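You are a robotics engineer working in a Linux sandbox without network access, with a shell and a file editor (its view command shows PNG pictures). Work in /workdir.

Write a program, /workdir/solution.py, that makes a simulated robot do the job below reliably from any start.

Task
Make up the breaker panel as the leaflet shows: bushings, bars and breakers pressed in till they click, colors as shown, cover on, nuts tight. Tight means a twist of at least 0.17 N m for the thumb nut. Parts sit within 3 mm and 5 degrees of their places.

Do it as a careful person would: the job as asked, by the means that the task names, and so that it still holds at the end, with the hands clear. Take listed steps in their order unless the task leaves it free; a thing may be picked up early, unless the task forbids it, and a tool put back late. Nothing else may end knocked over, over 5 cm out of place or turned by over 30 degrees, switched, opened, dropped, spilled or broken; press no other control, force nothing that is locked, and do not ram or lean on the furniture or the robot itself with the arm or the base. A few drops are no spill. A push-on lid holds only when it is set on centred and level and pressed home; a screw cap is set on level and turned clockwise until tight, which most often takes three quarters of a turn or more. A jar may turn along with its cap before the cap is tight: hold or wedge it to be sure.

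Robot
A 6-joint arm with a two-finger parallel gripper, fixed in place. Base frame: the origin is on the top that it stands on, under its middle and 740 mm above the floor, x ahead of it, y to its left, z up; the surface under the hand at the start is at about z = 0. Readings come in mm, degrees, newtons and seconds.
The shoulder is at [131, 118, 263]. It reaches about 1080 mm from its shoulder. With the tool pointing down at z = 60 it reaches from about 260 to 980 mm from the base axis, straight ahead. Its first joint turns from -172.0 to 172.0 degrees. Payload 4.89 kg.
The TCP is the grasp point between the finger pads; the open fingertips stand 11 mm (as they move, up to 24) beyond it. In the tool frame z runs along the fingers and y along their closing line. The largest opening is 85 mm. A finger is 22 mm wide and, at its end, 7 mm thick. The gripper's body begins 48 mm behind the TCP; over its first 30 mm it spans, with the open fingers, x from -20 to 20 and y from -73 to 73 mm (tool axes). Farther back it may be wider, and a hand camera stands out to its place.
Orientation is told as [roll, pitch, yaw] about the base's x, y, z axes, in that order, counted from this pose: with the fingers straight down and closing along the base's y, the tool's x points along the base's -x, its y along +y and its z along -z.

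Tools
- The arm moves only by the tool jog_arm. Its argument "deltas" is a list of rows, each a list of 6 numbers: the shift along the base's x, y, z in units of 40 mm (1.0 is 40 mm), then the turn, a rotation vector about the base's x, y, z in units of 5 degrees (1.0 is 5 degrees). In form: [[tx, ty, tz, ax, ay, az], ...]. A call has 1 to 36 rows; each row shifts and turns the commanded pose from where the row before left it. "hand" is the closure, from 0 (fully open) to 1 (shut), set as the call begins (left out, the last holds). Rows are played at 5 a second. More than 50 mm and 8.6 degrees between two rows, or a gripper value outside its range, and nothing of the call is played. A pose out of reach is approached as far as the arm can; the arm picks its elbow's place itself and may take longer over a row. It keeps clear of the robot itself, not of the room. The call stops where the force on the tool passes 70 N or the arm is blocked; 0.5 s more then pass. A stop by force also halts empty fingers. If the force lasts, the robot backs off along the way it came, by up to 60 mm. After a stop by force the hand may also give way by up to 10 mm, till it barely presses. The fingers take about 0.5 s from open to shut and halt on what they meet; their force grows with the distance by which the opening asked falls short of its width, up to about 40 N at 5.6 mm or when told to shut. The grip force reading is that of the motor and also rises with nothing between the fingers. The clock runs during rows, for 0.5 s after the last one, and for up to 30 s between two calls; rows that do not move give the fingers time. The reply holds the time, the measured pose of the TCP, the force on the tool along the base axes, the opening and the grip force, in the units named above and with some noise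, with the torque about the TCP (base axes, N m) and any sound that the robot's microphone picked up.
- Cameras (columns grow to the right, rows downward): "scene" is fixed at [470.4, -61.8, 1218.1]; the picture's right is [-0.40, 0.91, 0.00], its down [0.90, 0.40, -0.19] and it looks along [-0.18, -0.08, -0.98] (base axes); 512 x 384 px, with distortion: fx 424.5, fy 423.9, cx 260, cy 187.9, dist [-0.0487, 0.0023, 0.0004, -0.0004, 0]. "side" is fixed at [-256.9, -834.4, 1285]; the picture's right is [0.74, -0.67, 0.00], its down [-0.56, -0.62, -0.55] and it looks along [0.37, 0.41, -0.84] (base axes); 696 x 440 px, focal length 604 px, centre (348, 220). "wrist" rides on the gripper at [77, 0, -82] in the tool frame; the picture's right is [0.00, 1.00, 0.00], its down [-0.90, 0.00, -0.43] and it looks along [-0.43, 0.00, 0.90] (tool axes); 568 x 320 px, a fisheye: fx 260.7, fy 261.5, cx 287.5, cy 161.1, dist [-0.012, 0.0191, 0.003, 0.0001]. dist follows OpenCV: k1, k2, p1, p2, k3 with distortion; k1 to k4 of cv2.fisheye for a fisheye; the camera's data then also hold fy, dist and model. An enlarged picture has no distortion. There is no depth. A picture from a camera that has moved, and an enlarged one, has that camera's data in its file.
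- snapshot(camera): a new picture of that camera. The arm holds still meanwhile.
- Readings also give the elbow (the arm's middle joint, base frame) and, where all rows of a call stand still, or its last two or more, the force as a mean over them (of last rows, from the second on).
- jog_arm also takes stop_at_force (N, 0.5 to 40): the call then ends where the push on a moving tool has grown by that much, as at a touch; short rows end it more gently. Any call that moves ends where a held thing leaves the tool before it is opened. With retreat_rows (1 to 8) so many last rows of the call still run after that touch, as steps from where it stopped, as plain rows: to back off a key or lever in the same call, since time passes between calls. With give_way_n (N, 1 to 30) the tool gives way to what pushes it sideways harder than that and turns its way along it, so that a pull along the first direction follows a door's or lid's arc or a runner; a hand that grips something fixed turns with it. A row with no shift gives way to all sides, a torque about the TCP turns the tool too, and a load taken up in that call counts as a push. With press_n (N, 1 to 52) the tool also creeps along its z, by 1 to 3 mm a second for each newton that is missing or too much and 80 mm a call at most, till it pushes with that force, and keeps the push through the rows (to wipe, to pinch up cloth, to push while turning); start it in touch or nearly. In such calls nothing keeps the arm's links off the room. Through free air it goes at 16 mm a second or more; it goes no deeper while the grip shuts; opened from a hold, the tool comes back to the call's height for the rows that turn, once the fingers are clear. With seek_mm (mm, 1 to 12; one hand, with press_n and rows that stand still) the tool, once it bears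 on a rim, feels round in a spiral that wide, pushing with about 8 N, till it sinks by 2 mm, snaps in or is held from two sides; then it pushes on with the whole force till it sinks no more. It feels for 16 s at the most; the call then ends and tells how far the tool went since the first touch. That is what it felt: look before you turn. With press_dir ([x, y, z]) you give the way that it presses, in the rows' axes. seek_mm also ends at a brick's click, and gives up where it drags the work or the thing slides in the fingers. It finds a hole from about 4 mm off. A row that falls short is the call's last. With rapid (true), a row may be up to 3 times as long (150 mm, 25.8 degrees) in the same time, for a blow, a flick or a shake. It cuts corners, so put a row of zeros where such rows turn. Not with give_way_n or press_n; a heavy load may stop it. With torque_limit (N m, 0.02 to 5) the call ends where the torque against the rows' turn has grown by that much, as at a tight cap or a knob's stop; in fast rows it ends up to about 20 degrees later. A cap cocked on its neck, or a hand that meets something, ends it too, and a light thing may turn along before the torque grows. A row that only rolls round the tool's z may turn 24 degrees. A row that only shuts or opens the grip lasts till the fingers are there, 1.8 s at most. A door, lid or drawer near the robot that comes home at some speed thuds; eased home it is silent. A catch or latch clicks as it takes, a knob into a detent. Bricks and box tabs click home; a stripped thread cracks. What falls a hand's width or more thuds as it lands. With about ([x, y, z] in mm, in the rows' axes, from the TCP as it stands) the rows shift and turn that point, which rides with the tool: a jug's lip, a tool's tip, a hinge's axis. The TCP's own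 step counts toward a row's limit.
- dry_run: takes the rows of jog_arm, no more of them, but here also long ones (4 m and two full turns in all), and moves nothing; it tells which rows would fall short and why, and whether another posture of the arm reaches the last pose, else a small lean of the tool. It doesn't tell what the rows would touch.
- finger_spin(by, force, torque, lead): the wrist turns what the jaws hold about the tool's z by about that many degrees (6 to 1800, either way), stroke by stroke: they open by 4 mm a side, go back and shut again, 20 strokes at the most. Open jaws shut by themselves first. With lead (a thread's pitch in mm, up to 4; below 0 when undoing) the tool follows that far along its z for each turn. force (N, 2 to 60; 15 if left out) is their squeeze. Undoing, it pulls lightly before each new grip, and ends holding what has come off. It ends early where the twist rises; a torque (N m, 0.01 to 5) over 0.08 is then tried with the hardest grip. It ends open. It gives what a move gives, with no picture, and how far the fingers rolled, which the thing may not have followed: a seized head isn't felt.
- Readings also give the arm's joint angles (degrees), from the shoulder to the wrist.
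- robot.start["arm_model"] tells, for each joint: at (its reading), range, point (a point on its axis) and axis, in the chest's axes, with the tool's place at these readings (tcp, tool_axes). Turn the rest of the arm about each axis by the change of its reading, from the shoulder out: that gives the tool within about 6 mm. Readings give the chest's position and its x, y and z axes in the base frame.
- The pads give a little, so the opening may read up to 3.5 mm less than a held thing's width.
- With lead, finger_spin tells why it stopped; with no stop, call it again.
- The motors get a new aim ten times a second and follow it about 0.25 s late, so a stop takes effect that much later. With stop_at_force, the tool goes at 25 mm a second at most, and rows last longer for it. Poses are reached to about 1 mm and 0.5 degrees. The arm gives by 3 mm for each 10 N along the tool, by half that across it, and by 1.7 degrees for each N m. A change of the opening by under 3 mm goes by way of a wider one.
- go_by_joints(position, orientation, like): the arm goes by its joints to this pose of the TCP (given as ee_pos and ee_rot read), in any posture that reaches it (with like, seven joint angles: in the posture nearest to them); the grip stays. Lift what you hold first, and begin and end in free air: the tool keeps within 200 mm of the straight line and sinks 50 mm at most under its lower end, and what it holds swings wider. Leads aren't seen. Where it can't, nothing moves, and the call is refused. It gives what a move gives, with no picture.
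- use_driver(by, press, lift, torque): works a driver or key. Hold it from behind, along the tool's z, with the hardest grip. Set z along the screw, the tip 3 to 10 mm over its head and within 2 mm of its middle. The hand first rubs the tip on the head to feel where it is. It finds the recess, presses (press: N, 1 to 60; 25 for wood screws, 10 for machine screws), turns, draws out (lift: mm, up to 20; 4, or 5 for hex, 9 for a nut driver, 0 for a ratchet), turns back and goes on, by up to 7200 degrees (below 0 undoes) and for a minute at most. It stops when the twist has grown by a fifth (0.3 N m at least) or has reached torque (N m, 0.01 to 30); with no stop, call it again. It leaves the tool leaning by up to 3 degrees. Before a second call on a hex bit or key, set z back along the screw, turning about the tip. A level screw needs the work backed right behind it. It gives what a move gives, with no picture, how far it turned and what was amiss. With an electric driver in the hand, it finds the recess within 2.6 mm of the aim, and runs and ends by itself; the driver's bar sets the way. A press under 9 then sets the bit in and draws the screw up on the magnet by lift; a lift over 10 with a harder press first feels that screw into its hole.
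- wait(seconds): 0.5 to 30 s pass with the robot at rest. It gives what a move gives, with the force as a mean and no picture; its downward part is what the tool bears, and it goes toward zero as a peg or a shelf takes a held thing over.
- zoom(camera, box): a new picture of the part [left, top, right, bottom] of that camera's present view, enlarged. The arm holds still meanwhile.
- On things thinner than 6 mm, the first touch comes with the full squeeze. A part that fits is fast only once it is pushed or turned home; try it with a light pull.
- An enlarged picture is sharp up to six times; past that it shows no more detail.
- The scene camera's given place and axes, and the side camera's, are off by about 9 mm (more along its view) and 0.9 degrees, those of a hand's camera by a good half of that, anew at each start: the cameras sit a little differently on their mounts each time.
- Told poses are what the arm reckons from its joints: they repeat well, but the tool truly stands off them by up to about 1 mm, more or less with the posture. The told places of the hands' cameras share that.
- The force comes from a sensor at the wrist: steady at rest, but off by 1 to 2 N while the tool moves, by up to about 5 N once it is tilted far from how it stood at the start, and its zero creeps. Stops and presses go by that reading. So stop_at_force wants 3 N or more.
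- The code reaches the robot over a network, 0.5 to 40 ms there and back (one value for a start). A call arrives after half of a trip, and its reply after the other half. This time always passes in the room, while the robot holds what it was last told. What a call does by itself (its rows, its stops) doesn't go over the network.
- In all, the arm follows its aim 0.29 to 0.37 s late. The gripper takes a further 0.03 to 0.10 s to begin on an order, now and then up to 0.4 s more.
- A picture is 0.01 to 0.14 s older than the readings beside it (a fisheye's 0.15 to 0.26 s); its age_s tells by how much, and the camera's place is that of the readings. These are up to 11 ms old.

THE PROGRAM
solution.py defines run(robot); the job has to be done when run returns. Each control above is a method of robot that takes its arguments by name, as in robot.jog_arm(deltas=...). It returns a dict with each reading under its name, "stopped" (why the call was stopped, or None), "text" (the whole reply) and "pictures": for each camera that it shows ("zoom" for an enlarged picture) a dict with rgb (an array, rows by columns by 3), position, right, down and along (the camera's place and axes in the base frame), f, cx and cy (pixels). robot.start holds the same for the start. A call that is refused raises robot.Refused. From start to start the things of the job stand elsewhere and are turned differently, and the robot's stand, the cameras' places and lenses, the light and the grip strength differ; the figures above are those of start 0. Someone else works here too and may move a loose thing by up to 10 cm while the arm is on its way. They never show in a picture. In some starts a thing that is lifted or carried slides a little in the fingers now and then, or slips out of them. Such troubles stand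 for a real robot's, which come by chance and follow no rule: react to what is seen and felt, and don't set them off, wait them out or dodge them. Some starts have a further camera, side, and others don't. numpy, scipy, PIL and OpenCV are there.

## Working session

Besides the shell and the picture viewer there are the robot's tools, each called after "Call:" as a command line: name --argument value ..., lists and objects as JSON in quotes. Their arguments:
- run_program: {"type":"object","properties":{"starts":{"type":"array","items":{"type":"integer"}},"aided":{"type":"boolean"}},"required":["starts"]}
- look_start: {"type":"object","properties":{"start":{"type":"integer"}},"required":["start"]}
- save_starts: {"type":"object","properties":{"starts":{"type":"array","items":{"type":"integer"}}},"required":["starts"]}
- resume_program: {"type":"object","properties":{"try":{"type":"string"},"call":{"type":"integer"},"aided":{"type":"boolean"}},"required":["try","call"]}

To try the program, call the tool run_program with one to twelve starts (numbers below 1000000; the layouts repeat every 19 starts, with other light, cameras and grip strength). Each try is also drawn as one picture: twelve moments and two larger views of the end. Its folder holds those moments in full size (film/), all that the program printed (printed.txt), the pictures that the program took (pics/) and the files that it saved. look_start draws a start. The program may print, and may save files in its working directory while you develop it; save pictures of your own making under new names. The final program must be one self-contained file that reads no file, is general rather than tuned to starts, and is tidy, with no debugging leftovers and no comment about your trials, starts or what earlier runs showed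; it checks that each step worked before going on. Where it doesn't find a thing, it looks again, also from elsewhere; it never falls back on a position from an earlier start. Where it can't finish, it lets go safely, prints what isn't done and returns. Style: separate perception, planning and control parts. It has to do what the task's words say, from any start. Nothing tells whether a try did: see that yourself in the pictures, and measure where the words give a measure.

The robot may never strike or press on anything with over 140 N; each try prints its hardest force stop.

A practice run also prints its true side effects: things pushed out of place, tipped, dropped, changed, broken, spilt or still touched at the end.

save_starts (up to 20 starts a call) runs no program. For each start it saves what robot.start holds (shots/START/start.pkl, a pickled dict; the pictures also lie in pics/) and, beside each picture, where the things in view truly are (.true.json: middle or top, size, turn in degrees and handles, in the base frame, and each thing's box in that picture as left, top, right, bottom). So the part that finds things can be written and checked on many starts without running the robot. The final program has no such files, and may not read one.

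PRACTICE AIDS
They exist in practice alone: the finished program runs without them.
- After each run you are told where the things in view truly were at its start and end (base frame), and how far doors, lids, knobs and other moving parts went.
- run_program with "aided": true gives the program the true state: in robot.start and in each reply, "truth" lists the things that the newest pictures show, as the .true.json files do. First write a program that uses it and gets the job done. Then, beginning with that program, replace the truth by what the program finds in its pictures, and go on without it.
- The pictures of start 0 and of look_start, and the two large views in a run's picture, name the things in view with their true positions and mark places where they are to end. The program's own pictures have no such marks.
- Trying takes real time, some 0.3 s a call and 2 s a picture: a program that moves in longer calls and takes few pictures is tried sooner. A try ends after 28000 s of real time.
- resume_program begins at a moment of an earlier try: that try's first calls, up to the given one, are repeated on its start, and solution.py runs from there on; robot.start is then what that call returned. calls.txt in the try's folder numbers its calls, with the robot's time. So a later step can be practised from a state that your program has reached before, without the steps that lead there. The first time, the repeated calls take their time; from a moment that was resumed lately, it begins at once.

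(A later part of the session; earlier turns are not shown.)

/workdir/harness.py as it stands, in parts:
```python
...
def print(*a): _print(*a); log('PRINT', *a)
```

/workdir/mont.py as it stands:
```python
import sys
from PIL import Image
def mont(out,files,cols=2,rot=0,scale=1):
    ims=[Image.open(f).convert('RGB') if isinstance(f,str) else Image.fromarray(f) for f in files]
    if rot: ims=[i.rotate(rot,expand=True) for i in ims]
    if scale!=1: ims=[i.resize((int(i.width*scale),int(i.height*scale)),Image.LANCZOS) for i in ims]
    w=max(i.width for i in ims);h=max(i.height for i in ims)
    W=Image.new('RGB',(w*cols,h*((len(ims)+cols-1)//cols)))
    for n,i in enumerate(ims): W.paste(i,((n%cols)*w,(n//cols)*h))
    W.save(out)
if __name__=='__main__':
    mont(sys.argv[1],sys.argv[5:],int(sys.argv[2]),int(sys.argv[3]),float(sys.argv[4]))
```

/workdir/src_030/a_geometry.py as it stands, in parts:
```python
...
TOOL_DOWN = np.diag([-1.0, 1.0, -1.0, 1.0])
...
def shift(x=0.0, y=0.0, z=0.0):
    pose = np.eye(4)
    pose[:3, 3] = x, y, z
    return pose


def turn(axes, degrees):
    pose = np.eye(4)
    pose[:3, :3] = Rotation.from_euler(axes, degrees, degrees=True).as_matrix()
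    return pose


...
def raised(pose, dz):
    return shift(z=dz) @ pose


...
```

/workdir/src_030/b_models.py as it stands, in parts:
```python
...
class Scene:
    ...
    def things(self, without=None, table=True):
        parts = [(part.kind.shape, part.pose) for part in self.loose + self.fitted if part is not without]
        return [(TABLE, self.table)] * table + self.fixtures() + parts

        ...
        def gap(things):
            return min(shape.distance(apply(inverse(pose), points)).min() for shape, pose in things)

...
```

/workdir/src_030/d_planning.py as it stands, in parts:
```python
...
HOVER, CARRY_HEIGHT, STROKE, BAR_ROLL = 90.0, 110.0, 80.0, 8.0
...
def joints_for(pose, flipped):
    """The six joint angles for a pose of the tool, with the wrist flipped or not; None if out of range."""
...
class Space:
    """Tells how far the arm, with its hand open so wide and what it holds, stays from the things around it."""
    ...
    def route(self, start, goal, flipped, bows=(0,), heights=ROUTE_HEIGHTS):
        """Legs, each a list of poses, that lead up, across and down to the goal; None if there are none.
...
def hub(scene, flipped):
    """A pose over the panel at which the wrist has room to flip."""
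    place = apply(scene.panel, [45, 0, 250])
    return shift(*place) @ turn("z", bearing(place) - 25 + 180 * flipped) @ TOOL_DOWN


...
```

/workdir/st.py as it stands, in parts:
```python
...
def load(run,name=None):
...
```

```bash
cd /workdir && sed -n 330,610p src/f_job.py
```

```text
            if not arm.heard("snap"):
                arm.press(18, **({"seek_mm": seek} if self.height_over(tool) > 2.5 else {}))
                arm.check_load()
        if not arm.heard("snap"):
            if self.height_over(tool) < 3:
                arm.load = None
            raise Trouble("it didn't click")

    def press_home(self, tool, flipped):
        """With the shut fingers, press down a part that has fallen into its seat; it may have clicked as it fell."""
        self.rover.travel(raised(tool, HOVER), flipped, 0)
        self.rover.lower(raised(tool, 17))
        self.arm.touch(raised(tool, -4), 10, pace=2.0)
        self.arm.press(24)
        self.arm.ease()
        if abs(self.height_over(tool)) > 2.5:
            raise Trouble("it doesn't go home")
        self.rover.let_go(0)

    def fit_bushing(self, step, tool):
        self.rover.lower(raised(tool, 11))
        self.click_in(tool)
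        self.rover.let_go(step.kind.grip_width + 7)

    def fit_bar(self, step, tool):
        """The wall keeps the holding hand from going all the way down: it leans, lets the bar drop in and then presses on it."""
        arm, goal = self.arm, self.scene.panel @ step.place
        tool = goal @ turn("y", BAR_ROLL) @ inverse(goal) @ tool
        self.rover.lower(raised(tool, 12))
        arm.touch(raised(tool, 5), 4, pace=1.5)
        arm.load = None
        arm.set_opening(step.kind.grip_width + 4.5)
        tool[:3, 3] = apply(goal, step.kind.press_point) - fingertip_reach(0) * tool[:3, 2]
        arm.move(backed(tool, 14), 10)
        arm.set_opening(0)
        if not arm.heard("snap"):
            self.click_in(tool)
        self.rover.let_go(7)

    def fit_breaker(self, step, tool):
        """It comes down a little aside, to clear its neighbour."""
        self.rover.lower(raised(shift(*self.scene.panel[:3, 1] * -2) @ tool, 24))
        self.arm.move(raised(tool, 22), 3)
        self.arm.settle(raised(tool, 22))
        self.click_in(tool)
        self.rover.let_go(step.kind.grip_width + 10)

    def slip_over_studs(self, tool, slack, force):
        """Lower what is held till it is within some slack of its place, feeling round for the studs if it stops short."""
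        self.rover.lower(raised(tool, 21))
        self.arm.touch(raised(tool, -3), force, pace=2.0)
        for seek in (3.0, 6.0):
            if self.height_over(tool) > slack:
                self.arm.press(force, seek_mm=seek)
                self.arm.check_load()
        if self.height_over(tool) > slack:
            raise Trouble("it doesn't go onto the stud")

    def fit_cover(self, step, tool):
        self.slip_over_studs(tool, 3.5, 13)
        self.rover.let_go(step.kind.grip_width + 7)

    def fit_nut(self, step, tool):
        self.slip_over_studs(tool, 8.5, 5)
        self.rover.let_go(step.kind.grip_width + 7)
        self.tighten(step)

    def sight_nut(self, seat, start):
        """How far a nut stands from its seat, as seen from both ends of a stroke."""
        views = []
        for tool in (start @ turn("z", STROKE), start):
            self.arm.move(tool)
            views.append(self.arm.picture(apply(seat, [0, 0, 10]), 28))
        offset = find_nut(views, seat)
        if offset is None:
            raise Trouble("the nut isn't on its stud")
        return offset

    def run_down(self, seat, start):
        """Turn a nut down to its seat in light strokes that keep clear of the toggles."""
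        arm = self.arm
        for _ in range(4):
            height = self.sight_nut(seat, start)[2]
            if height < 0.6:
                break
            for _ in range(int(360 * (height - 0.2) / STROKE)):
                arm.jog([STILL] * 2 + [[0, 0, 0, 0, 0, -STROKE / 20]] * 4, hand=closure(NUT.grip_width - 2))
                back = difference(arm.pose, start) / ROW_UNITS * [0.2, 0.2, 0.2, 0, 0, 0.25]
                arm.jog([STILL] * 2 + [back.tolist()] * 4, hand=closure(29.5))

    def tighten(self, step):
        """Centre the hand on a nut, run it down and twist it tight."""
        arm, seat = self.arm, self.scene.panel @ step.place
        start, flipped = plan_strokes(self.scene, step, arm.flipped)
        self.rover.travel(raised(start, 30), flipped, 30)
        start = shift(*self.sight_nut(seat, raised(start, 30))[:2]) @ start
        self.rover.lower(start)
        self.run_down(seat, start)
        for torque in [0.27] * 12 + [0.22] * 4:
            arm.move(start)
            arm.call("finger_spin", by=STROKE - 5, lead=1.0, force=35, torque=torque)
            if "rose to the torque" in arm.reading["text"]:
                break
        else:
            raise Trouble("the nut doesn't get tight")
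        if self.sight_nut(seat, start)[2] > 1.8:
            raise Trouble("the nut is tight but not down on the cover")
        arm.rise(30)


class Job:
    """The steps in their order, each tried again from what is seen if it goes wrong."""

    def __init__(self, robot):
        self.arm, self.scene, self.steps = Arm(robot), Scene(), []
        self.rover = Rover(self.arm, self.scene)
        self.scout, self.fitter = Scout(self.rover), Fitter(self.rover)
        self.lead = None        # the part last dealt with, where it is thought to be

    @property
    def open_steps(self):
        return [step for step in self.steps if not step.done]

    def prepare(self):
        self.arm.move(raised(self.arm.pose, max(0, 400 - self.arm.pose[2, 3])))
        views = self.scout.find_fixtures()
        self.scout.calibrate_on_panel()
        self.steps = list_steps(self.scout.read_order(views))
        self.scout.take_stock(views, self.steps)
        self.lead = Part(self.steps[0].kind, self.scene.panel)

    def pick(self, transfer):
        """Take hold of a part. Unless that works out, it has to be looked for anew."""
        scene, part = self.scene, transfer.part
        self.lead = part
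        scene.failed.append(transfer.tool)
        self.rover.travel(transfer.hover(scene), transfer.flipped, transfer.pinch.opening)
        if scene.stands(part):
            self.scout.inspect(part)
        scene.loose.remove(part)
        self.rover.grasp(transfer)

    def put_down(self, tool):
        load = self.arm.load
        self.rover.carry(tool)
        self.lead = Part(load.kind, tool @ load.pose)
        self.rover.set_down(tool)

    def mark_done(self, step):
        self.scene.fitted.append(Part(step.kind, self.scene.panel @ step.place))
        self.scene.failed.clear()
        step.done = True

    def fit(self, step, transfer):
        """Take a part, bring it to its place and fit it, allowing for what it slides in the fingers on the way."""
        arm, goal = self.arm, self.scene.panel @ step.place
        self.pick(transfer)
        if not -4.5 < arm.opening - step.kind.grip_width < 8:
            arm.load = None
            raise Trouble(f"the fingers missed the {step.kind.name}")
        held = arm.load.pose
        first, noticeable = self.scout.look_in_hand(held), (1.0, 1.5)
        if first is None:
            first, noticeable = held, (3.0, 3.0)
        elif np.any(np.greater(apart(held, first), (5.5, 6))):
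            held = first
        self.rover.carry(tool_for(goal, held, step.kind, transfer.place))
        second = self.scout.look_in_hand(first)
        if second is None:
            raise Trouble("it sits askew in the fingers")
        if np.any(np.greater(apart(first, second), noticeable)):
            held = second @ inverse(first) @ held
        arm.load.pose, self.lead = held, Part(step.kind, goal)
        arm.sounds.clear()
        getattr(self.fitter, "fit_" + step.kind.family)(step, tool_for(goal, held, step.kind, transfer.place))
        self.mark_done(step)

    def finish_in_place(self, step, part):
        """Finish a step whose part lies in its seat already; false if it isn't there or can't be dealt with so."""
        scene, family = self.scene, step.kind.family
        if np.any(part.off(scene.panel @ step.place) > (2.2, {"cover": 2, "nut": 9.5}.get(family, 13), 1 if family == "cover" else 5)):
            return False
        press = None if family in ("cover", "nut") else plan_press(scene, step, part)
        if press is None and family not in ("cover", "nut"):
            return False
        scene.loose.remove(part)
        self.lead = part
        if press:
            scene.failed.append(press[0])
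            self.fitter.press_home(*press)
        elif family == "nut":
            self.fitter.tighten(step)
        self.mark_done(step)
        return True

    def relocate(self, parts, step):
        """Lay one of some parts on a free spot; if none can be pinched, draw one to where there is more room."""
        scene = self.scene
        for part in parts:
            transfer = plan_relocation(scene, part, step)
            if transfer:
                self.pick(transfer)
                return self.put_down(transfer.place)
        part, drag = parts[0], plan_drag(scene, parts[0])
        scene.loose.remove(part)
        self.lead = part
        if drag is None:
            scene.failed.clear()
            raise Trouble(f"the {part.kind.name} can't be got hold of")
        scene.failed.append(course(drag[1]))
        self.lead = Part(part.kind, shift(*drag[1] / 2) @ part.pose)
        return self.rover.drag(*drag)

    def advance(self, step):
        """Make one move toward a step. A part that has tumbled comes first: it is fitted from where it lies, or righted."""
        scene = self.scene
        self.scout.account_for(self.open_steps, self.lead)
        parts = [part for part in scene.loose if not scene.stands(part)][:1] or [part for part in scene.loose if part.kind is step.kind]
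        if parts[0].kind is not step.kind:
            return self.relocate(parts, next(later for later in self.open_steps if later.kind is parts[0].kind))
        if self.finish_in_place(step, parts[0]):
            return None
        handy = scene.stands(parts[0]) or (tilt(parts[0].pose) < 20 and step.kind.family != "bar")
        transfer = plan_fit(scene, step, parts) if handy else None
        return self.fit(step, transfer) if transfer else self.relocate(parts, step)

    def free_hand(self):
        """Put down what is still held, and get the hand up into the clear."""
        arm = self.arm
        if arm.load:
            self.lead = Part(arm.load.kind, arm.pose @ arm.load.pose)
        place = plan_return(self.scene, arm.load, arm.pose, arm.opening, arm.flipped) if arm.holds_load() else None
        if place is None:
            self.rover.let_go(min(85, arm.opening + 6))
        else:
            self.put_down(place)

    def attempt(self, move, *arguments):
        """Make a move; true if it worked out. If not, the hand is freed for the next one."""
        for action in [functools.partial(move, *arguments)] + [self.free_hand] * 3:
            try:
                action()
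                return action != self.free_hand
            except Trouble as trouble:
                print(f"{', '.join(map(str, arguments)) or 'on the way'}: {trouble}")
        return False

    def complete(self, step):
        for _ in range(MOVES_PER_STEP):
            self.attempt(self.advance, step)
            if step.done:
                return
        raise Defeat(f"the {step} doesn't work out")

    def withdraw(self):
        if self.scene.panel is not None:
            self.rover.travel(hub(self.scene, self.arm.flipped), self.arm.flipped)

    def carry_out(self):
        if not any(self.attempt(self.prepare) for _ in range(3)):
            raise Defeat("the panel and its leaflet can't be made out")
        for step in self.steps:
            self.complete(step)


def run(robot):
    job = Job(robot)
    try:
        job.carry_out()
    except Defeat as defeat:
        print(f"stopped: {defeat}")
    job.attempt(job.withdraw)
    undone = "; ".join(map(str, job.open_steps)) if job.steps else "everything"
    print(f"Not done: {undone}" if undone else "The panel is made up.")
```

```bash
cd /workdir && cat harness.py e10.py lg.py st.py ed.py; wc -l runs/030_start4[01]/log.txt
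```

```text
# ---------------------------------------------------------------- dev harness
import pickle, time, os, sys, traceback
np.set_printoptions(suppress=True, linewidth=200, precision=2)
LOG = open('log.txt', 'w')
def log(*a): LOG.write(' '.join(map(str, a)) + '\n'); LOG.flush()
def fmt(p): return f'{p[:3,3].round(2)} {Rotation.from_matrix(p[:3,:3]).as_euler("xyz",degrees=True).round(1)}'
class Spy:
    def __init__(s, r):
        s.r = r; s.start = r.start; s.Refused = r.Refused; s.n = STATE['call'] if STATE else 0; s.t0 = time.time()
        if STATE:
            s.start = dict(r.wait(seconds=0.5)); s.n += 1
            s.start['pictures'] = {'wrist': dict(pickle.loads(FISH), rgb=np.zeros((320, 568, 3)))}
        s.last = s.start
    def __getattr__(s, name):
        def f(**k):
            s.n += 1
            who = '<'.join(fr.name for fr in traceback.extract_stack()[::-1][1:7] if fr.name not in ('call', 'jog', 'follow', 'run', '<module>', '<listcomp>'))
            try: r = getattr(s.r, name)(**k)
            except Exception as e: log(s.n, name, 'REFUSED', e); raise
            if r.get('truth'): s.last_truth = r['truth']['things'] if isinstance(r['truth'], dict) else r['truth']
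            if name in ('zoom', 'snapshot'):
                if 'wrist' in s.start.get('pictures', {}) and not os.path.exists('fish.pkl'): pickle.dump({a: b for a, b in s.start['pictures']['wrist'].items() if a != 'rgb'}, open('fish.pkl', 'wb'))
                d = dict(r); d['last'] = {a: b for a, b in s.last.items() if a != 'pictures'}; d['who'] = who
                pickle.dump(d, open(f'z{s.n:04d}.pkl', 'wb')); log(s.n, name, who, k.get('box'))
            elif name == 'dry_run':
                if 'fall short' in r['text']: log(s.n, 'DRY', who[:44], r['text'][-260:])
            else:
                s.last = r
                o = {a: (len(b) if a == 'deltas' else round(b, 2) if isinstance(b, float) else b) for a, b in k.items() if a not in ('press_dir', 'like', 'position', 'orientation')}
                x = [l for l in r['text'].split('\n') if not l.startswith(('joint', 'elbow', 'chest', 'ee_', 'time', 'force:', 'ft_', 'grip', 'mean force'))]
                log(s.n, name[:3], who[:44], str(o).replace("'", ''), f"t{r['time']:.0f}", r['ee_pos'], r['ee_rot'], 'F', r.get('mean force', r['force']), 'M', r['ft_torque'], 'w', r['grip_width'], ' | '.join(x))
            return r
        return f
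ALLK = {k.name: k for k in [COVER, NUT, FEEDER_BUSHING, CABLE_BUSHING, NEUTRAL_BAR, GROUND_BAR, *BREAKERS.values()]}
def save(job, name, **more):
    sc = job.scene; pl = lambda ps: [(p.kind.name, p.pose, p.score) for p in ps]
    d = dict(mount=job.arm.lens.mount, white=job.arm.lens.white, offsets=[job.arm.offset], drifts=job.arm.drifts, panel=sc.panel, leaflet=sc.leaflet, ground=sc.ground,
             order=[s.kind.name for s in job.steps if s.kind.slots], done=[s.done for s in job.steps], call=job.arm.robot.n,
             loose=pl(sc.loose), fitted=pl(sc.fitted), lead=(job.lead.kind.name, job.lead.pose), failed=sc.failed, load=job.arm.load and pl([job.arm.load]), load_width=job.arm.load_width, **more)
    pickle.dump(d, open(f'state_{name}.pkl', 'wb')); log('SAVED', name, 'at call', d['call'], 'real', round(time.time() - job.arm.robot.t0))
def restore(job, d):
    sc = job.scene; lp = lambda ps: [Part(ALLK[n], p, s) for n, p, s in ps]
    job.arm.drifts = d.get('drifts', []); job.arm.lens.mount, job.arm.lens.white, offs, sc.panel, sc.leaflet, sc.ground, job.lead = (d[k] for k in ('mount', 'white', 'offsets', 'panel', 'leaflet', 'ground', 'lead'))
    job.arm.offset = np.median(offs, 0)
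    job.lead = Part(ALLK[job.lead[0]], job.lead[1]) if isinstance(job.lead, tuple) else Part(NUT, shift(*job.lead))
    job.steps = list_steps([ALLK[n] for n in d['order']])
    for s, x in zip(job.steps, d['done']): s.done = x
    sc.loose, sc.fitted = lp(d['loose']), lp(d['fitted']); job.arm.load = d['load'] and lp(d['load'])[0]; job.arm.load_width = d['load_width']
def spy_on(owner, name, show):
    old = getattr(owner, name) if owner else globals()[name]
    def new(*a, **k):
        t = time.process_time(); r = old(*a, **k); log('  ', name.upper(), show(r, *a), f'{time.process_time() - t:.1f}s'); return r
    setattr(owner, name, new) if owner else globals().__setitem__(name, new)
def fpart(p): return p and f'{p.kind.name} {p.middle.round(1)} up {p.pose[2, :3].round(2)} h {heading(p.pose):.0f} s {p.score:.2f}'
spy_on(None, 'find_in_hand', lambda r, v, kind, tool, held: (kind.name, None if r is None else difference(held, r).round(1).tolist()))
spy_on(None, 'find_nut', lambda r, *a: r)
spy_on(None, 'find_panel', lambda r, *a: round(r[0], 2))
spy_on(None, 'find_leaflet', lambda r, *a: round(r[0], 2))
spy_on(None, 'find_parts', lambda r, *a: [fpart(p) for p in r] if len(r) < 5 else (len(r), sorted(round(p.score, 2) for p in r)[:4]))
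spy_on(None, 'plan_relocation', lambda r, sc, part, st: (fpart(part), r and (r.pinch.width, r.flipped, fmt(r.tool @ TOOL_DOWN), fmt(r.place @ TOOL_DOWN), (r.place @ inverse(r.pinch.hold))[2, :3].round(2))))
spy_on(None, 'find_tumbled', lambda r, v, sc, k, m, reach, *a: (reach, m.round(), fpart(r)))
spy_on(None, 'plan_drag', lambda r, *a: r and (fmt(r[0] @ TOOL_DOWN), r[1]))
spy_on(None, 'plan_press', lambda r, *a: r and fmt(r[0] @ TOOL_DOWN))
spy_on(None, 'plan_retreats', lambda r, *a: (len(r), r and fmt(r[0] @ TOOL_DOWN)))
spy_on(Scout, 'inspect', lambda r, s, p: fpart(p))
_print = print
def print(*a): _print(*a); log('PRINT', *a)
import re
IDX = int((re.findall(r'start(\d+)', os.getcwd()) or [0])[0]); RNG = np.random.default_rng(IDX); CUR = {}
_follow = Arm.follow
def follow(self, legs, pace=45.0, **o):
    if self.load and pace == 32.0 and CUR.pop('drop', False):
        rows, here = [], self.pose
        for leg in legs:
            if max(apart(here, leg[-1])) > 0.2: rows += rows_along([here, *leg], pace) + [STILL]; here = leg[-1]
        k = int(len(rows) * RNG.uniform(*SPAN)); self.jog(rows[:k]); self.check_load(); log('INDUCED')
        self.jog((rows[k:] + [STILL] * 2)[:2], hand=closure(self.opening + 6)); self.set_opening(0); raise Trouble('(dropped)')
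    return _follow(self, legs, pace, **o)
Arm.follow = follow
_advance = Job.advance
def advance(self, step):
    CUR['n'] = CUR.get('n', 0) + 1; save(self, f"a{CUR['n']}")
    if time.time() - self.arm.robot.t0 > LIMIT: raise Defeat('DEV TIME LIMIT')
    return _advance(self, step)
Job.advance = advance
_complete = Job.complete
def complete(self, step):
    i = self.steps.index(step); log('STEP', i, step)
    if SKIP and not SKIP[IDX % len(SKIP)][0] <= i < SKIP[IDX % len(SKIP)][1]:
        step.done = True; return
    CUR['drop'] = RNG.random() < PDROP * (0.5 if i < 5 and not SKIP else 1)
    _complete(self, step)
Job.complete = complete
_init = Job.__init__
def init(self, robot):
    _init(self, Spy(robot))
    if STATE: restore(self, STATE); self.prepare = lambda: None; self.scene.failed = STATE['failed']
Job.__init__ = init
_print0 = _print
def _print(*a):
    CUR['p'] = CUR.get('p', 0) + 1
    if CUR['p'] <= 3 or not re.search('slipped|dropped|fingers missed', a[0]) and CUR.setdefault('q', []).append(1) is None and len(CUR['q']) < 7 or a[0].startswith(('Not', 'The', 'stop', 'EXC')): _print0(*[str(x)[:150] for x in a])
SKIP, PDROP, LIMIT, SPAN = [(5, 7)], 1.0, 2700, (0.55, 1.0)
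import sys,re,glob
run,a,b=sys.argv[1],int(sys.argv[2]),int(sys.argv[3]); n=0
for l in open(glob.glob(f'/workdir/runs/{run}/log.txt')[0]):
    m=re.match(r'(\d+) ',l)
    if m: n=int(m[1])
    if not a<=n<=b or re.match(r'\d+ (wai picture|zoom)',l): continue
    l=re.sub(r'stops so far[^|]*N( \| )?','',l.strip()); l=re.sub(r'; the commanded pose[^|]*','',l); l=l.replace('the force on the tool changed by as much as was asked','touch').replace('stopped in ','')
    l=re.sub(r'^(\d+) jog ','\\1 ',l); l=re.sub(r'^(\d+ \w+(<\w+)?)<\S*','\\1',l); l=l.replace(', ',',').replace('deltas: ','n').replace('stop_at_force: ','sf')
    if len(sys.argv)<5: l=re.sub(r' M \[[^]]*\]','',l)
    print(re.sub(r' +',' ',l)[:230])
from dev import *
import re
def load(run,name=None):
    if '_' not in run: run='028_start'+run
    name=name or 'a%d'%max(int(re.search(r'state_a(\d+)',f)[1]) for f in glob.glob(f'/workdir/runs/{run}/state_a*.pkl'))
    d=state(run+'/../'+run,name); sc=Scene(); sc.panel,sc.leaflet,sc.ground=d['panel'],d['leaflet'],d['ground']
    sc.loose=[Part(ALLK[n],p,s) for n,p,s in d['loose']]; sc.fitted=[Part(ALLK[n],p,s) for n,p,s in d['fitted']]
    steps=list_steps([ALLK[n] for n in d['order']])
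    for s,x in zip(steps,d['done']): s.done=x
    d['run']=run
    return sc,[s for s in steps if not s.done],d
def mk(kind,middle,up,long):
    """bar-like pose from its middle, the part's direction that is up and the heading of its y axis"""
    R=resting(unit(np.array(up,float))); R=turn('z',long-yaw_of(R[:3,1]))@R
    return Part(kind,shift(*(np.array(middle)-apply(R,kind.bounds.mean(0))))@R)
def sub(p,*pairs):
    s=open(p).read()
    for a,b in zip(pairs[::2],pairs[1::2]):
        assert a in s,(p,a); s=s.replace(a,b)
    open(p,'w').write(s)
def between(p,a,b,new):
    s=open(p).read(); i=s.index(a); j=s.index(b,i) if b else len(s); open(p,'w').write(s[:i]+new+s[j:])
A,B,C,D,E,F=('/workdir/src/'+n+'.py' for n in ('a_geometry','b_models','c_perception','d_planning','e_control','f_job'))
  569 runs/030_start40/log.txt
  653 runs/030_start41/log.txt
 1222 total
```

```bash
cd /workdir && grep -n -E "PRINT|INDUCED|STEP|SAVED" runs/030_start40/log.txt | cut -c1-200 | head -40; echo; grep -n -E "PRINT|INDUCED|STEP|SAVED" runs/030_start41/log.txt | cut -c1-200 | head -30
```

```text
54:STEP 0 feeder bushing in hole 1
55:STEP 1 cable bushing in hole 2
56:STEP 2 cable bushing in hole 3
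57:STEP 3 cable bushing in hole 4
58:STEP 4 cable bushing in hole 5
59:STEP 5 neutral bar in its seat
60:SAVED a1 at call 65 real 179
80:INDUCED
83:PRINT neutral bar in its seat: (dropped)
86:SAVED a2 at call 90 real 253
120:PRINT neutral bar in its seat: no clear way for the arm
123:SAVED a3 at call 129 real 456
134:PRINT searching: no station to look from
145:PRINT searching: no station to look from
156:PRINT searching: no station to look from
167:PRINT searching: no station to look from
178:PRINT searching: no station to look from
189:PRINT searching: no station to look from
200:PRINT searching: no station to look from
211:PRINT searching: no station to look from
222:PRINT searching: no station to look from
233:PRINT searching: no station to look from
244:PRINT searching: no station to look from
255:PRINT searching: no station to look from
266:PRINT searching: no station to look from
277:PRINT searching: no station to look from
288:PRINT searching: no station to look from
299:PRINT searching: no station to look from
310:PRINT searching: no station to look from
321:PRINT searching: no station to look from
332:PRINT searching: no station to look from
343:PRINT searching: no station to look from
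354:PRINT searching: no station to look from
365:PRINT searching: no station to look from
376:PRINT searching: no station to look from
387:PRINT searching: no station to look from
398:PRINT searching: no station to look from
409:PRINT searching: no station to look from
420:PRINT searching: no station to look from
431:PRINT searching: no station to look from

66:STEP 0 feeder bushing in hole 1
67:STEP 1 cable bushing in hole 2
68:STEP 2 cable bushing in hole 3
69:STEP 3 cable bushing in hole 4
70:STEP 4 cable bushing in hole 5
71:STEP 5 neutral bar in its seat
72:SAVED a1 at call 77 real 191
90:INDUCED
93:PRINT neutral bar in its seat: (dropped)
96:SAVED a2 at call 100 real 265
160:PRINT neutral bar in its seat: no clear way for the arm
163:SAVED a3 at call 173 real 684
174:PRINT searching: no station to look from
185:PRINT searching: no station to look from
196:PRINT searching: no station to look from
207:PRINT searching: no station to look from
218:PRINT searching: no station to look from
229:PRINT searching: no station to look from
240:PRINT searching: no station to look from
251:PRINT searching: no station to look from
262:PRINT searching: no station to look from
273:PRINT searching: no station to look from
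284:PRINT searching: no station to look from
295:PRINT searching: no station to look from
306:PRINT searching: no station to look from
317:PRINT searching: no station to look from
328:PRINT searching: no station to look from
339:PRINT searching: no station to look from
350:PRINT searching: no station to look from
361:PRINT searching: no station to look from
```

```bash
cd /workdir && sed -n 100,128p runs/030_start40/log.txt | cut -c1-330; echo; sed -n 148,166p runs/030_start41/log.txt | cut -c1-330
```

```text
109 zoom picture<look<views_of<search_around<account_for<advance [155, 27, 421, 292]
   FIND_PARTS [] 0.6s
   FIND_TUMBLED (150.0, array([ 224., -116.,   30.]), 'neutral bar [ 220.1 -118.6   37.8] up [ 0.18 -0.05  0.98] h -4 s 0.76') 4.7s
111 jog travel<look {deltas: 10, hand: 0.01} t164 [222.2, -160.7, 158.8] [0.3, 28.4, -86.4] F [0.8, 0.0, -0.5] M [0.06, 0.08, 0.05] w 84.4 
112 wai picture<look<views_of<look_closely<search_ar {seconds: 0.5} t165 [222.2, -160.8, 158.9] [0.3, 28.4, -86.4] F [0.53, 0.43, -0.2] M [-0.04, 0.09, 0.04] w 84.4 
113 zoom picture<look<views_of<look_closely<search_around<account_for [183, 57, 391, 264]
115 jog travel<look {deltas: 17, hand: 0.01} t169 [233.2, -116.3, 165.1] [0.1, 15.4, 13.4] F [0.1, 0.1, 0.6] M [0.0, -0.03, 0.01] w 84.4 
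116 wai picture<look<views_of<look_closely<search_ar {seconds: 0.5} t170 [233.2, -116.3, 165.1] [0.1, 15.4, 13.4] F [0.07, -0.01, 0.56] M [0.04, 0.02, -0.01] w 84.4 
117 zoom picture<look<views_of<look_closely<search_around<account_for [183, 56, 390, 264]
119 jog travel<look {deltas: 10, hand: 0.01} t173 [267.4, -154.5, 151.2] [-0.4, 37.6, -36.8] F [0.6, 0.7, 0.0] M [-0.08, 0.04, 0.07] w 84.4 
120 wai picture<look<views_of<look_closely<search_ar {seconds: 0.5} t174 [267.3, -154.5, 151.2] [-0.4, 37.6, -36.7] F [0.29, 0.68, 0.11] M [-0.07, -0.02, 0.04] w 84.4 
121 zoom picture<look<views_of<look_closely<search_around<account_for [184, 58, 391, 266]
   FIND_TUMBLED (36, array([ 220., -119.,   38.]), 'neutral bar [ 219.9 -118.    37.8] up [ 0.18 -0.07  0.98] h -3 s 0.80') 5.2s
   PLAN_RELOCATION ('neutral bar [ 219.9 -118.    37.8] up [ 0.18 -0.07  0.98] h -3 s 0.80', None) 17.6s
   PLAN_DRAG ('[ 220.91 -118.84   73.36] [0. 0. 0.]', array([ 42.45, -42.4 ,   0.  ])) 2.0s
123 jog travel<flip {deltas: 9} t201 [339.3, -190.0, 251.1] [0.1, -0.1, -59.1] F [0.3, -0.2, 0.3] M [0.03, 0.05, -0.01] w 84.4 
124 go_ flip<flip<travel<drag<relocate {} t206 [338.6, -190.0, 250.5] [-0.1, -0.1, 120.8] F [0.0, -0.1, 0.5] M [0.03, -0.01, -0.01] w 84.4 
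125 DRY reaches<retreat<travel<drag<relocate<advance would fall short: row 1 (row 1: joint 4 at its end (1 is at the shoulder); short by 62.0 mm and 0.0 degrees; another posture of the arm reaches the last pose)
   PLAN_RETREATS (10, '[ 373.41 -223.74  259.44] [ -0.1  -0.1 120.8]') 0.0s
127 jog touch<retreat<travel<drag {deltas: 14, stop_at_force: 10} t210 [374.2, -224.7, 259.7] [-0.1, -0.1, 120.8] F [0.2, 0.1, 0.4] M [-0.01, 0.02, -0.01] w 84.4 
PRINT neutral bar in its seat: no clear way for the arm
128 jog set_opening<let_go<free_hand<attempt {deltas: 2, hand: 0.01} t212 [374.1, -224.7, 259.6] [-0.1, 0.0, 120.8] F [0.35, 0.08, 0.18] M [-0.04, 0.03, -0.01] w 84.4 
129 jog touch<let_go<free_hand<attempt {deltas: 7, stop_at_force: 12} t215 [374.0, -224.3, 278.7] [0.1, 0.4, 120.8] F [0.3, -0.6, 0.1] M [0.09, 0.04, 0.0] w 84.4 
SAVED a3 at call 129 real 456
   PLAN_RETREATS (0, []) 0.0s
   PLAN_RETREATS (0, []) 0.0s
   PLAN_RETREATS (0, []) 0.0s
   PLAN_RETREATS (0, []) 0.0s
   PLAN_RETREATS (0, []) 0.0s

161 zoom picture<look<views_of<look_closely<search_around<account_for [183, 59, 391, 266]
163 jog travel<look {deltas: 10, hand: 0.01} t242 [247.1, -180.3, 140.4] [0.2, 37.5, -43.8] F [-0.4, -0.5, 0.4] M [0.03, -0.15, -0.09] w 84.9 
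164 wai picture<look<views_of<look_closely<search_ar {seconds: 0.5} t243 [247.2, -180.3, 140.4] [0.2, 37.4, -43.8] F [-0.24, -0.39, 0.19] M [0.03, -0.12, -0.07] w 84.9 
165 zoom picture<look<views_of<look_closely<search_around<account_for [183, 57, 390, 264]
   FIND_TUMBLED (36, array([ 204., -139.,   27.]), 'neutral bar [ 209.2 -138.4   26.2] up [ 0.41  0.04 -0.91] h 1 s 0.67') 18.8s
   PLAN_RELOCATION ('neutral bar [ 209.2 -138.4   26.2] up [ 0.41  0.04 -0.91] h 1 s 0.67', None) 22.1s
   PLAN_DRAG ('[ 217.65 -170.82   66.24] [   0.    10.  -179.9]', array([  0.1, -60. ,   0. ])) 2.3s
167 jog travel<flip {deltas: 8} t275 [339.0, -189.8, 251.0] [0.1, -0.1, -59.2] F [-1.0, -0.5, -0.3] M [0.05, -0.14, -0.03] w 84.9 
168 go_ flip<flip<travel<drag<relocate {} t279 [339.0, -190.2, 250.9] [-0.1, 0.0, 120.8] F [-0.4, -0.3, -0.6] M [0.05, -0.07, 0.01] w 84.9 
169 DRY reaches<retreat<travel<drag<relocate<advance would fall short: row 1 (row 1: joint 4 at its end (1 is at the shoulder); short by 63.0 mm and 0.0 degrees; another posture of the arm reaches the last pose)
   PLAN_RETREATS (10, '[ 373.28 -224.44  259.78] [ -0.1   0.  120.8]') 0.0s
171 jog touch<retreat<travel<drag {deltas: 14, stop_at_force: 10} t284 [374.0, -224.8, 259.7] [0.0, -0.2, 120.8] F [-1.1, -0.5, -0.7] M [0.05, -0.14, -0.02] w 84.9 
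PRINT neutral bar in its seat: no clear way for the arm
172 jog set_opening<let_go<free_hand<attempt {deltas: 2, hand: 0.01} t285 [373.9, -224.9, 259.6] [0.0, -0.2, 120.8] F [-1.18, -0.67, -0.46] M [0.05, -0.18, -0.03] w 84.9 
173 jog touch<let_go<free_hand<attempt {deltas: 7, stop_at_force: 12} t287 [373.4, -225.5, 278.0] [0.0, -0.2, 120.7] F [-1.7, -0.6, -1.2] M [0.07, -0.25, -0.03] w 84.9 
SAVED a3 at call 173 real 684
   PLAN_RETREATS (0, []) 0.0s
   PLAN_RETREATS (0, []) 0.0s
   PLAN_RETREATS (0, []) 0.0s
```

```bash
cd /workdir && cat dev.py | head -60; cat > t28.py <<'EOF'
from st import *
sc,steps,d=load('030_start40','a3')
from scipy.spatial.transform import Rotation as R
def P(p,r): return shift(*p)@turn('xyz',r)@TOOL_DOWN
goal=raised(P([220.91,-118.84,73.36],[0,0,0]),HOVER)
for op in (0,85):
    sp=Space(sc.things(),op)
    print(op,sp.gap(goal,True),joints_for(goal,True),joints_for(hub(sc,True),True), sp.route(hub(sc,True),goal,True) is not None)
    for dz in (0,20,40,60,90): print(dz, sp.gap(raised(goal,dz-90),True), joints_for(raised(goal,dz-90),True))
print(joints_for(P([374.0, -224.3, 278.7], [0.1, 0.4, 120.8]),True))
EOF
python t28.py; python - <<'EOF'
import pickle
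s=pickle.load(open('/workdir/shots/0/start.pkl','rb'))
for j in s['arm_model']['joints'] if isinstance(s['arm_model'],dict) and 'joints' in s['arm_model'] else s['arm_model']: print(j)
EOF
```

```text
import glob,pickle,time,sys
for f in sorted(glob.glob('/workdir/src/[a-g]_*.py')): exec(compile(open(f).read(),f,'exec'))
from mont import mont
from off import L
np.set_printoptions(suppress=True,linewidth=170,precision=2)
def toolpose(r): return shift(*r['ee_pos'])@turn('xyz',r['ee_rot'])@TOOL_DOWN
def view(run,name,lens,dist):
    p=L(run,name); return View(p,lens,dist,[(gripper_shape(p['last']['grip_width']),toolpose(p['last'])),(PEDESTAL,np.eye(4))])
def draw(v,items,im=None):
    im=(np.clip(v.rgb/v.lens.white*170,0,255)*(.6+.4*(v.weights()>0)[...,None])).astype('u1').copy() if im is None else im
    for sh,pose in items:
        for u in v.project(visible_outline(v,sh,pose)[0]): cv2.circle(im,(int(u[0]*16),int(u[1]*16)),14,(0,255,0),-1,cv2.LINE_AA,4)
    return im
def fmt(p): return f'{p[:3,3].round(2)} {heading(p):.2f}'
ALLK = {k.name: k for k in [COVER, NUT, FEEDER_BUSHING, CABLE_BUSHING, NEUTRAL_BAR, GROUND_BAR, *BREAKERS.values()]}
def state(run,name):
    d=pickle.load(open(glob.glob(f'/workdir/runs/{run}*/state_{name}.pkl')[0],'rb')); d['lens']=Lens(d['mount'],d['white']); d['off']=np.median(d['offsets'],0); return d
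def zview(run,n,d,point=None,dist=None):
    p=L(run,f'z{n:04d}'); T=shift(*d['off'])@toolpose(p['last'])
    v=View(p,d['lens'],dist or np.linalg.norm(np.array(p['position'])-(apply(T,point) if point is not None else 0)),[(gripper_shape(p['last']['grip_width']),T),(PEDESTAL,np.eye(4))]); return v,T
0 -1.0 [-78.51  -3.21 139.21 -44.   -90.   101.49] [-57.57   8.97 110.09 -60.95 -90.     1.55] False
0 8.61501321578766 [-78.51  13.17 144.06 -22.77 -90.   101.49]
20 11.181227163732359 [-78.51   9.05 143.34 -27.61 -90.   101.49]
40 13.049435103651328 [-78.51   5.18 142.4  -32.42 -90.   101.49]
60 -1.0 [-78.51   1.6  141.26 -37.14 -90.   101.49]
90 -1.0 [-78.51  -3.21 139.21 -44.   -90.   101.49]
85 -1.0 [-78.51  -3.21 139.21 -44.   -90.   101.49] [-57.57   8.97 110.09 -60.95 -90.     1.55] False
0 11.157255795326762 [-78.51  13.17 144.06 -22.77 -90.   101.49]
20 11.159588091055618 [-78.51   9.05 143.34 -27.61 -90.   101.49]
40 23.10112872536436 [-78.51   5.18 142.4  -32.42 -90.   101.49]
60 -1.0 [-78.51   1.6  141.26 -37.14 -90.   101.49]
90 -1.0 [-78.51  -3.21 139.21 -44.   -90.   101.49]
None
at
range
point
axis
slides
tcp
tool_axes
```

```bash
cd /workdir && cat src/b_models.py
```

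```text
# ======================================================================================
# Models: the parts, the panel, the leaflet and the gripper, each in its own frame
# ======================================================================================

@dataclass(eq=False)
class Kind:
    """A sort of part. Its origin is the middle of its underside, its axes are the panel's once it is fitted."""
    name: str
    family: str
    shape: Shape
    period: float           # it looks the same after this turn about z; 0 for a round part
    grip_width: float
    grip_height: float      # of the fingertips over the underside
    slabs: list             # where else it can be pinched: a frame with the closing line as y, and half sizes
    rests: list             # how it can lie: the regrasps left till it is upright, and the direction that is up
    grip_offset: float = 0.0
    slots: int = 0
    press_point: tuple = (0, 0, 22)

    def __post_init__(self):
        self.corners = self.shape.corners()
        self.bounds = np.array([self.corners.min(0), self.corners.max(0)])
        self.radius = float(np.linalg.norm(self.corners[:, :2], axis=1).max())
        self.size = float(np.linalg.norm(self.corners - self.bounds.mean(0), axis=1).max())
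        self.usual_outline = np.mean([len(self.shape.outline(400 * up)[0]) for up in self.attitudes(30)])

    def headings(self, step):
        return np.arange(0.0, self.period or step, step)

    def symmetries(self):
        return np.arange(0, 360, self.period or 1)

    def attitudes(self, step):
        """The directions of its own that may point up after a fall, so many degrees apart."""
        if self.period == 0:
            return [turn("y", angle)[:3, 2] for angle in np.arange(0, 181, step)]
        ups = sphere(step)
        return ups[ups[:, 2] > 0.8] if self.family == "cover" else ups[ups[:, 1] > 0] if self.period == 180 else ups

    def laid(self, up):
        """Its pose on a level surface, over the origin, with a direction of its own pointing up."""
        pose = resting(up)
        pose[:3, 3] = -np.r_[apply(pose, self.bounds.mean(0))[:2], (self.corners @ up).min()]
        return pose


@dataclass(eq=False)
class Part:
    kind: Kind
    pose: np.ndarray
    score: float = 1.0

    @property
    def middle(self):
        return apply(self.pose, self.kind.bounds.mean(0))

    def off(self, goal):
        """By how much it is off a pose: sideways, in height and in angle."""
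        local = inverse(goal) @ self.pose
        angle = min(apart(turn("z", spin), local)[1] for spin in self.kind.symmetries())
        return np.array([np.hypot(*local[:2, 3]), abs(local[2, 3]), angle])

    def overlaps(self, other):
        """Whether the middle of either lies within the other."""
        for one, two in ((self, other), (other, self)):
            (low, high), point = one.kind.bounds, apply(inverse(one.pose), two.middle)
            if np.all((point > low - [5, 5, 30]) & (point < high + [5, 5, 30])):
                return True
        return False


ACROSS_X, ACROSS_Y, ACROSS_Z = turn("z", 90), np.eye(4), turn("x", 90)


def slab(across, xs, ys, zs):
    low, high = np.array([xs, ys, zs], float).T
    return shift(*(low + high) / 2) @ across, np.abs((high - low) / 2 @ across[:3, :3])


def round_slabs(radius, zs):
    diameter, half = slab(ACROSS_Y, (-3, 3), (-radius, radius), zs)
    return [(turn("z", angle) @ diameter, half) for angle in range(0, 180, 12)]


ROUND_RESTS = [(0, UP)] + [(rank, turn("yz", (slant, angle))[:3, 2]) for angle in range(0, 360, 12)
                           for rank, slant in ((0.3, 20), (1, 90), (1.3, 110))] + [(2, -UP)]


def bushing(name, colour, radius):
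    shape = Shape(2.0).drum(radius - 1.5, (0, 8), colour).drum(radius + 2, (8, 11), colour).drum(radius, (11, 21.3), colour)
    shape.ring(radius - 4.1, 0).ring(radius - 4.1, 22).patch(colour, Shape(8).ring(radius - 2, 22).points)
    shape.patch("not " + colour, lattice([-2, 2], [-2, 2], 22)).patch("not " + colour, Shape(12).ring(radius + 14, 22).points)
    slabs = round_slabs(radius + 1, (2, 22)) + [slab(ACROSS_Z, (-radius, radius), (-radius, radius), (0, 22))]
    return Kind(name, "bushing", shape, 0, 2 * radius, 13.0, slabs, ROUND_RESTS)


def thumb_nut():
    shape = Shape(2.0).drum(11.2, (3.5, 14.6), "gold").drum(6.0, (0, 3.5)).ring(3.2, 15).ring(3.4, 0)
    shape.patch("gold", Shape(6).ring(7.5, 15).points)
    shape.patch("pit", [[0, 0, 15]]).patch("not gold", Shape(12).ring(23, 15).points)
    slabs = round_slabs(11.2, (3.5, 14.6)) + [slab(ACROSS_Z, (-6, 6), (-6, 6), (0, 15))]
    return Kind("thumb nut", "nut", shape, 0, 22.4, 6.5, slabs, ROUND_RESTS)


def bar(name, colour, base_look):
    screws = np.linspace(-42, 42, 8)
    base, strip = ((-7.9, 7.9), (-55, 55), (0, 11.8)), ((-4.8, 4.8), (-50.8, 50.8), (11.8, 21.8))
    shape, holes = Shape(2.5).box(*base, colour).box(*strip, "pale"), Shape()
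    for y in screws:
        shape.mark(Shape(2.5).line((-3, y, 0), (3, y, 0)), shift(z=24.4))
        holes.ring(2.05, 0, (0, y))
    holes.points, holes.tangents = holes.points[::3], holes.tangents[::3]
    for side in (-1, 1):
        shape.mark(holes, shift(4.8 * side, 0, 17) @ turn("y", 90 * side))
    shape.patch("ink", lattice([-1, 1], screws, 24)).patch("not ink", lattice(0, screws[1:] - 6, 22))
    shape.patch("not dark", lattice(0, screws[1:] - 6, 22)).patch("not ink", lattice(0, [-66, -54, 54, 66], 22))
    shape.patch(base_look, lattice([-6.5, 6.5], screws, 12))
    slabs = [slab(ACROSS_X, *base), slab(ACROSS_X, *strip), slab(ACROSS_Z, base[0], strip[1], (0, 23))]
    rests = [(0, UP), (2, -UP)] + [(2 - axis, sign * np.eye(3)[axis]) for sign in (-1, 1) for axis in (0, 1)]
    return Kind(name, "bar", shape, 180, 9.5, 15.5, slabs, rests)


def breaker(colour, slots):
    half = 12.5 * slots - 0.4
    body, label = ((-37.5, 37.5), (-half, half), (0, 51)), ((-22.3, 22.3), (-half, half), (51, 63))
    shape = Shape(3.0).box(*body, "plain").box(*label, {"white": "pale"}.get(colour, colour)).box((3, 11), (6.1 - half, half - 6.1), (63, 74))
    screws = [0.0] if slots == 1 else [-12.5, 12.5]
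    for y in screws:
        shape.ring(2.9, 53, (-30.7, y)).line((37.5, y - 2.5, 0), (37.5, y - 2.5, 19)).line((37.5, y + 2.5, 0), (37.5, y + 2.5, 19))
    across = np.linspace(3.5 - half, half - 3.5, 1 + slots)
    ends = np.vstack([lattice([-35, -26, 27, 34], across, 51), lattice(7, across / 3, 74)])
    shape.patch(colour, lattice([-21, -2, 0], across, 63)).patch(colour, lattice([15, 21], across, 63))
    shape.patch("dull", ends).patch("not chalk", ends).patch("near spot", lattice(-30.7, screws, 53))
    shape.patch("near ink" if colour in ("yellow", "white") else "near chalk", lattice([-15, -10], [-5, 0, 5], 63))
    if colour != "slate":
        shape.patch("not " + colour, ends)
    slabs = [slab(ACROSS_X, *body), slab(ACROSS_Y, *body[:2], (0, 63)), slab(ACROSS_X, *label),
             slab(ACROSS_Z, (-22.3, 0), (-half, half), (0, 63)), slab(ACROSS_Z, (23, 37.5), *body[1:])]
    rests = [(0, UP), (2, -UP)] + [(1, sign * np.eye(3)[axis]) for sign in (-1, 1) for axis in (0, 1)]
    name = "main breaker" if colour == "slate" else colour + " breaker"
    return Kind(name, "breaker", shape, 360, 44.6, 54.5, slabs, rests, slots=slots, press_point=(-10, 0, 63))


def panel_cover():
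    shape = Shape(6.0).frame((-100, 114), (-167, 167), 2).frame((-23, 23), (-140, 140), 2)
    shape.boxes.append(np.array([[-100, -167, 0], [114, 167, 2]], float))
    shape.frame((61.5, 91.3), (-150, -61), 2).frame((-89.5, -39), (45, 156), 2)
    handles = [(xs, (-30, 30), (2, 21.5)) for xs in ((33.3, 46.7), (-46.7, -33.3))]
    shape.box(*handles[0]).box(*handles[1]).ring(3.3, 2, (0, STUD_Y)).ring(3.3, 2, (0, -STUD_Y))
    shape.patch("yellow", lattice([65, 88], [-146, -105, -65], 2)).patch("dull", lattice([-40, 40], [-26, 0, 26], 22))
    shape.patch("light", lattice([-86, -42], [49, 100, 152], 2))
    shape.patch("not yellow", [[56, -105, 2], [97, -105, 2], [76, -156, 2], [76, -55, 2]])
    return Kind("cover", "cover", shape, 360, 13.4, 5.0, [slab(ACROSS_X, *handle) for handle in handles], [(0, UP)], grip_offset=40.0)


# The panel's origin is on the table, midway between its studs; x points to the row of holes.
FLOOR_Z, DECK_Z, RIM_Z, COVER_Z, NUT_Z, STUD_TOP_Z, STUD_Y = 20.0, 27.0, 82.0, 84.7, 87.1, 100.0, 153.0
SLOT_PITCH = 25.4
SLOT_Y = SLOT_PITCH * np.arange(5, -6, -1)
HOLES = [(74.0, y) for y in (115.0, 50.0, -8.0, -66.0, -124.0)]
BAR_SEATS = [(-69.0, 72.0), (-69.0, -72.0)]
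DIGITS = np.c_[[-20.5, -20.15, -19.9, -20.1, -19.85, -20.05, -18.85, -20.05, -20.0, -20.25, -20.5],
               SLOT_Y + [0.4, 0.15, -0.1, -0.1, 0.35, 0.45, 0.2, 0.25, 0.15, -0.2, 0.3], np.full(11, 26.7)]

FEEDER_BUSHING, CABLE_BUSHING = bushing("feeder bushing", "blue", 15.0), bushing("cable bushing", "red", 12.0)
NEUTRAL_BAR, GROUND_BAR = bar("neutral bar", "pale", "not near green"), bar("ground bar", "green", "near green")
BREAKERS = {colour: breaker(colour, slots) for colour, slots in
            (("slate", 2), ("red", 2), ("yellow", 1), ("blue", 1), ("white", 1), ("green", 1))}
COVER, NUT = panel_cover(), thumb_nut()


def panel_shape():
    shape = Shape(8.0).box((-108, 122), (-177, 177), (0, FLOOR_Z)).box((-43, 43), (-144, 144), (0, DECK_Z))
    shape.box((-97, -95), (-165, 165), (0, RIM_Z)).box((109, 111), (-165, 165), (0, RIM_Z)).box((17, 31), (-128, 128), (0, 41))
    for sign in (-1, 1):
        shape.box((-97, 111), sorted((163 * sign, 165 * sign)), (0, RIM_Z)).box(sorted((39 * sign, 43 * sign)), (-144, 144), (0, 35))
        shape.box((-12, 12), sorted((145 * sign, 163 * sign)), (70, 83)).box((-3, 3), sorted((150 * sign, 156 * sign)), (RIM_Z, STUD_TOP_Z))
        for x, y in BAR_SEATS:
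            shape.box((x - 11, x + 11), sorted((y + 41 * sign, y + 58.5 * sign)), (0, DECK_Z))
    shape.patch("near chalk", DIGITS).patch("dark", lattice([-33, -4, 6], SLOT_Y[::2], DECK_Z))
    return shape.patch("near copper", lattice(24, SLOT_Y, 41))


def panel_floor():
    """The edges that tell one slot from the next: the holes, the bars' guides and the ends of the deck and the box."""
    shape = Shape(3.0)
    shape.boxes = PANEL.boxes
    for hole, radius in zip(HOLES, (13.7, 10.7, 10.7, 10.7, 10.7)):
        shape.ring(radius, FLOOR_Z, hole)
    for (x, y), end, side in itertools.product(BAR_SEATS, (-1, 1), (-1, 1)):
        shape.line((x + 11 * side, y + 41 * end, DECK_Z), (x + 11 * side, y + 58.5 * end, DECK_Z))
        shape.line((x + 11 * side, y + 58.5 * end, DECK_Z), (x, y + 58.5 * end, DECK_Z))
    for end in (-1, 1):
        shape.line((-97, 165 * end, RIM_Z), (111, 165 * end, RIM_Z)).line((-39, 144 * end, DECK_Z), (39, 144 * end, DECK_Z))
    return shape


PANEL = panel_shape()
PANEL_FLOOR = panel_floor()

# The leaflet's x runs up the sheet from the table, its y to the left; it leans back on a stand.
LEAFLET_LEAN = turn("y", -60.0)
LEAFLET_VIEW_MIDDLE = np.array([51.0, -101.4, 0.0])
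LEAFLET_SLOTS = lattice(45.5, -101.4 + SLOT_Y * 0.2945, 0)


def leaflet_shape():
    shape = Shape(5.0).frame((16.5, 85), (-154.2, -48.7), 0).frame((42.5, 55.5), (-142.5, -60.2), 0)
    shape.frame((66.5, 75.5), (-145.7, -118.7), 0).frame((23, 37.5), (-87.7, -55.7), 0)
    shape.ring(3.6, 0, (49, -56.2)).ring(3.6, 0, (49, -146.5))
    shape.boxes.append(np.array([[0, -210, -8], [306, 210, 0]], float))
    shape.patch("near yellow", lattice(71, [-141, -132, -123], 0))
    shape.patch("not light", np.vstack([lattice(22, [-148, -125, -100], 0), lattice(79, [-110, -85, -55], 0),
                                        lattice([50, 71], [110, 130], 0), lattice(228, [115, 150, 180], 0)]))
    return shape.patch("light", np.vstack([lattice([22, 50, 79], [-190, -163, -40, 25, 180], 0),
                                           lattice(290, [-60, -130, -200], 0)]))


LEAFLET = leaflet_shape()

CAMERA_IN_TOOL = np.array([[0, -0.9035, -0.4286, 77], [1, 0, 0, 0], [0, -0.4286, 0.9035, -81.6], [0, 0, 0, 1]])
CAMERA_HOUSING = Shape(12.0).box((38, 106), (-16, 16), (-120, -78))
PEDESTAL = Shape(20.0).box((-130, 155), (-220, 130), (68, 102))
TABLE = Shape(1000.0).box((-1500, 1500), (-1500, 1500), (-50, 0))


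def fingertip_reach(opening):
    """How far the fingertips stand beyond the TCP."""
    return float(np.interp(opening, [17, 25, 34.5, 42.5, 55, 68.5, 77, 85], [24.2, 23.9, 23, 22.2, 19.7, 16.6, 13.7, 10.7]))


def gripper_shape(opening):
    tip, shape = fingertip_reach(opening), Shape(7.0)
    steps = [(11, 0, 7, 0, 37.5), (7.5, 7, 13.5, 6, 38), (14, 0, 24, 36, 41), (14, 5, 33, 41, 47),
             (14, 5, 42, 47, 55), (14, 5, 56, 55, 72)]
    for side, (half, inner, outer, low, high) in itertools.product((-1, 1), steps):
        across = sorted(side * min(opening / 2 + depth, 73) for depth in (inner, outer))
        shape.box((-half, half), across, (tip - high, tip - low))
    shape.spacing = 14.0
    shape.box((-14, 14), (-73, 73), (-92, -55)).box((-20, 20), (-42, 42), (-100, -48))
    return shape.box((-38, 38), (-38, 38), (-160, -100)).box((-56, -28), (-19, 19), (-122, -82))


class Scene:
    """What stands where."""

    def __init__(self):
        self.panel = self.leaflet = None
        self.ground = None      # the lines that bound the stretch of table which the parts were found on
        self.loose, self.fitted = [], []
        self.failed = []        # poses of the tool at which taking hold did not work out

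    @property
    def table(self):
        return shift(z=0 if self.panel is None else self.panel[2, 3])

    def fixtures(self):
        known = [(PEDESTAL, np.eye(4)), (PANEL, self.panel), (LEAFLET, self.leaflet)]
        return [(shape, pose) for shape, pose in known if pose is not None]

    def things(self, without=None, table=True):
        parts = [(part.kind.shape, part.pose) for part in self.loose + self.fitted if part is not without]
        return [(TABLE, self.table)] * table + self.fixtures() + parts

    def stands(self, part):
        """Whether a part stands upright on the table."""
        return tilt(part.pose) < 0.1 and abs(part.pose[2, 3] - self.table[2, 3]) < 0.1

    def plausibility(self, part):
        """Less than 1 for a part that would be sunk into the table or a fitted part, or would hang in the air."""
        points = apply(part.pose, [*part.kind.shape.points, part.kind.bounds.mean(0)])

        def gap(things):
            return min(shape.distance(apply(inverse(pose), points)).min() for shape, pose in things)

        solid = [(TABLE, self.table)] + [(other.kind.shape, other.pose) for other in self.fitted if part.kind is not COVER]
        return np.interp(-gap(solid), [1.5, 5], [1, 0.4]) * np.interp(gap(self.things()), [4, 12], [1, 0.75])

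    def has_failed(self, tool):
        return any(np.all(np.less(apart(tool, other), (5, 6))) for other in self.failed)

    def within_ground(self, points):
        """How far points lie inside the ground's outline."""
        return -(points[..., :2] @ self.ground[:, :2].T + self.ground[:, 2]).max(-1)
```

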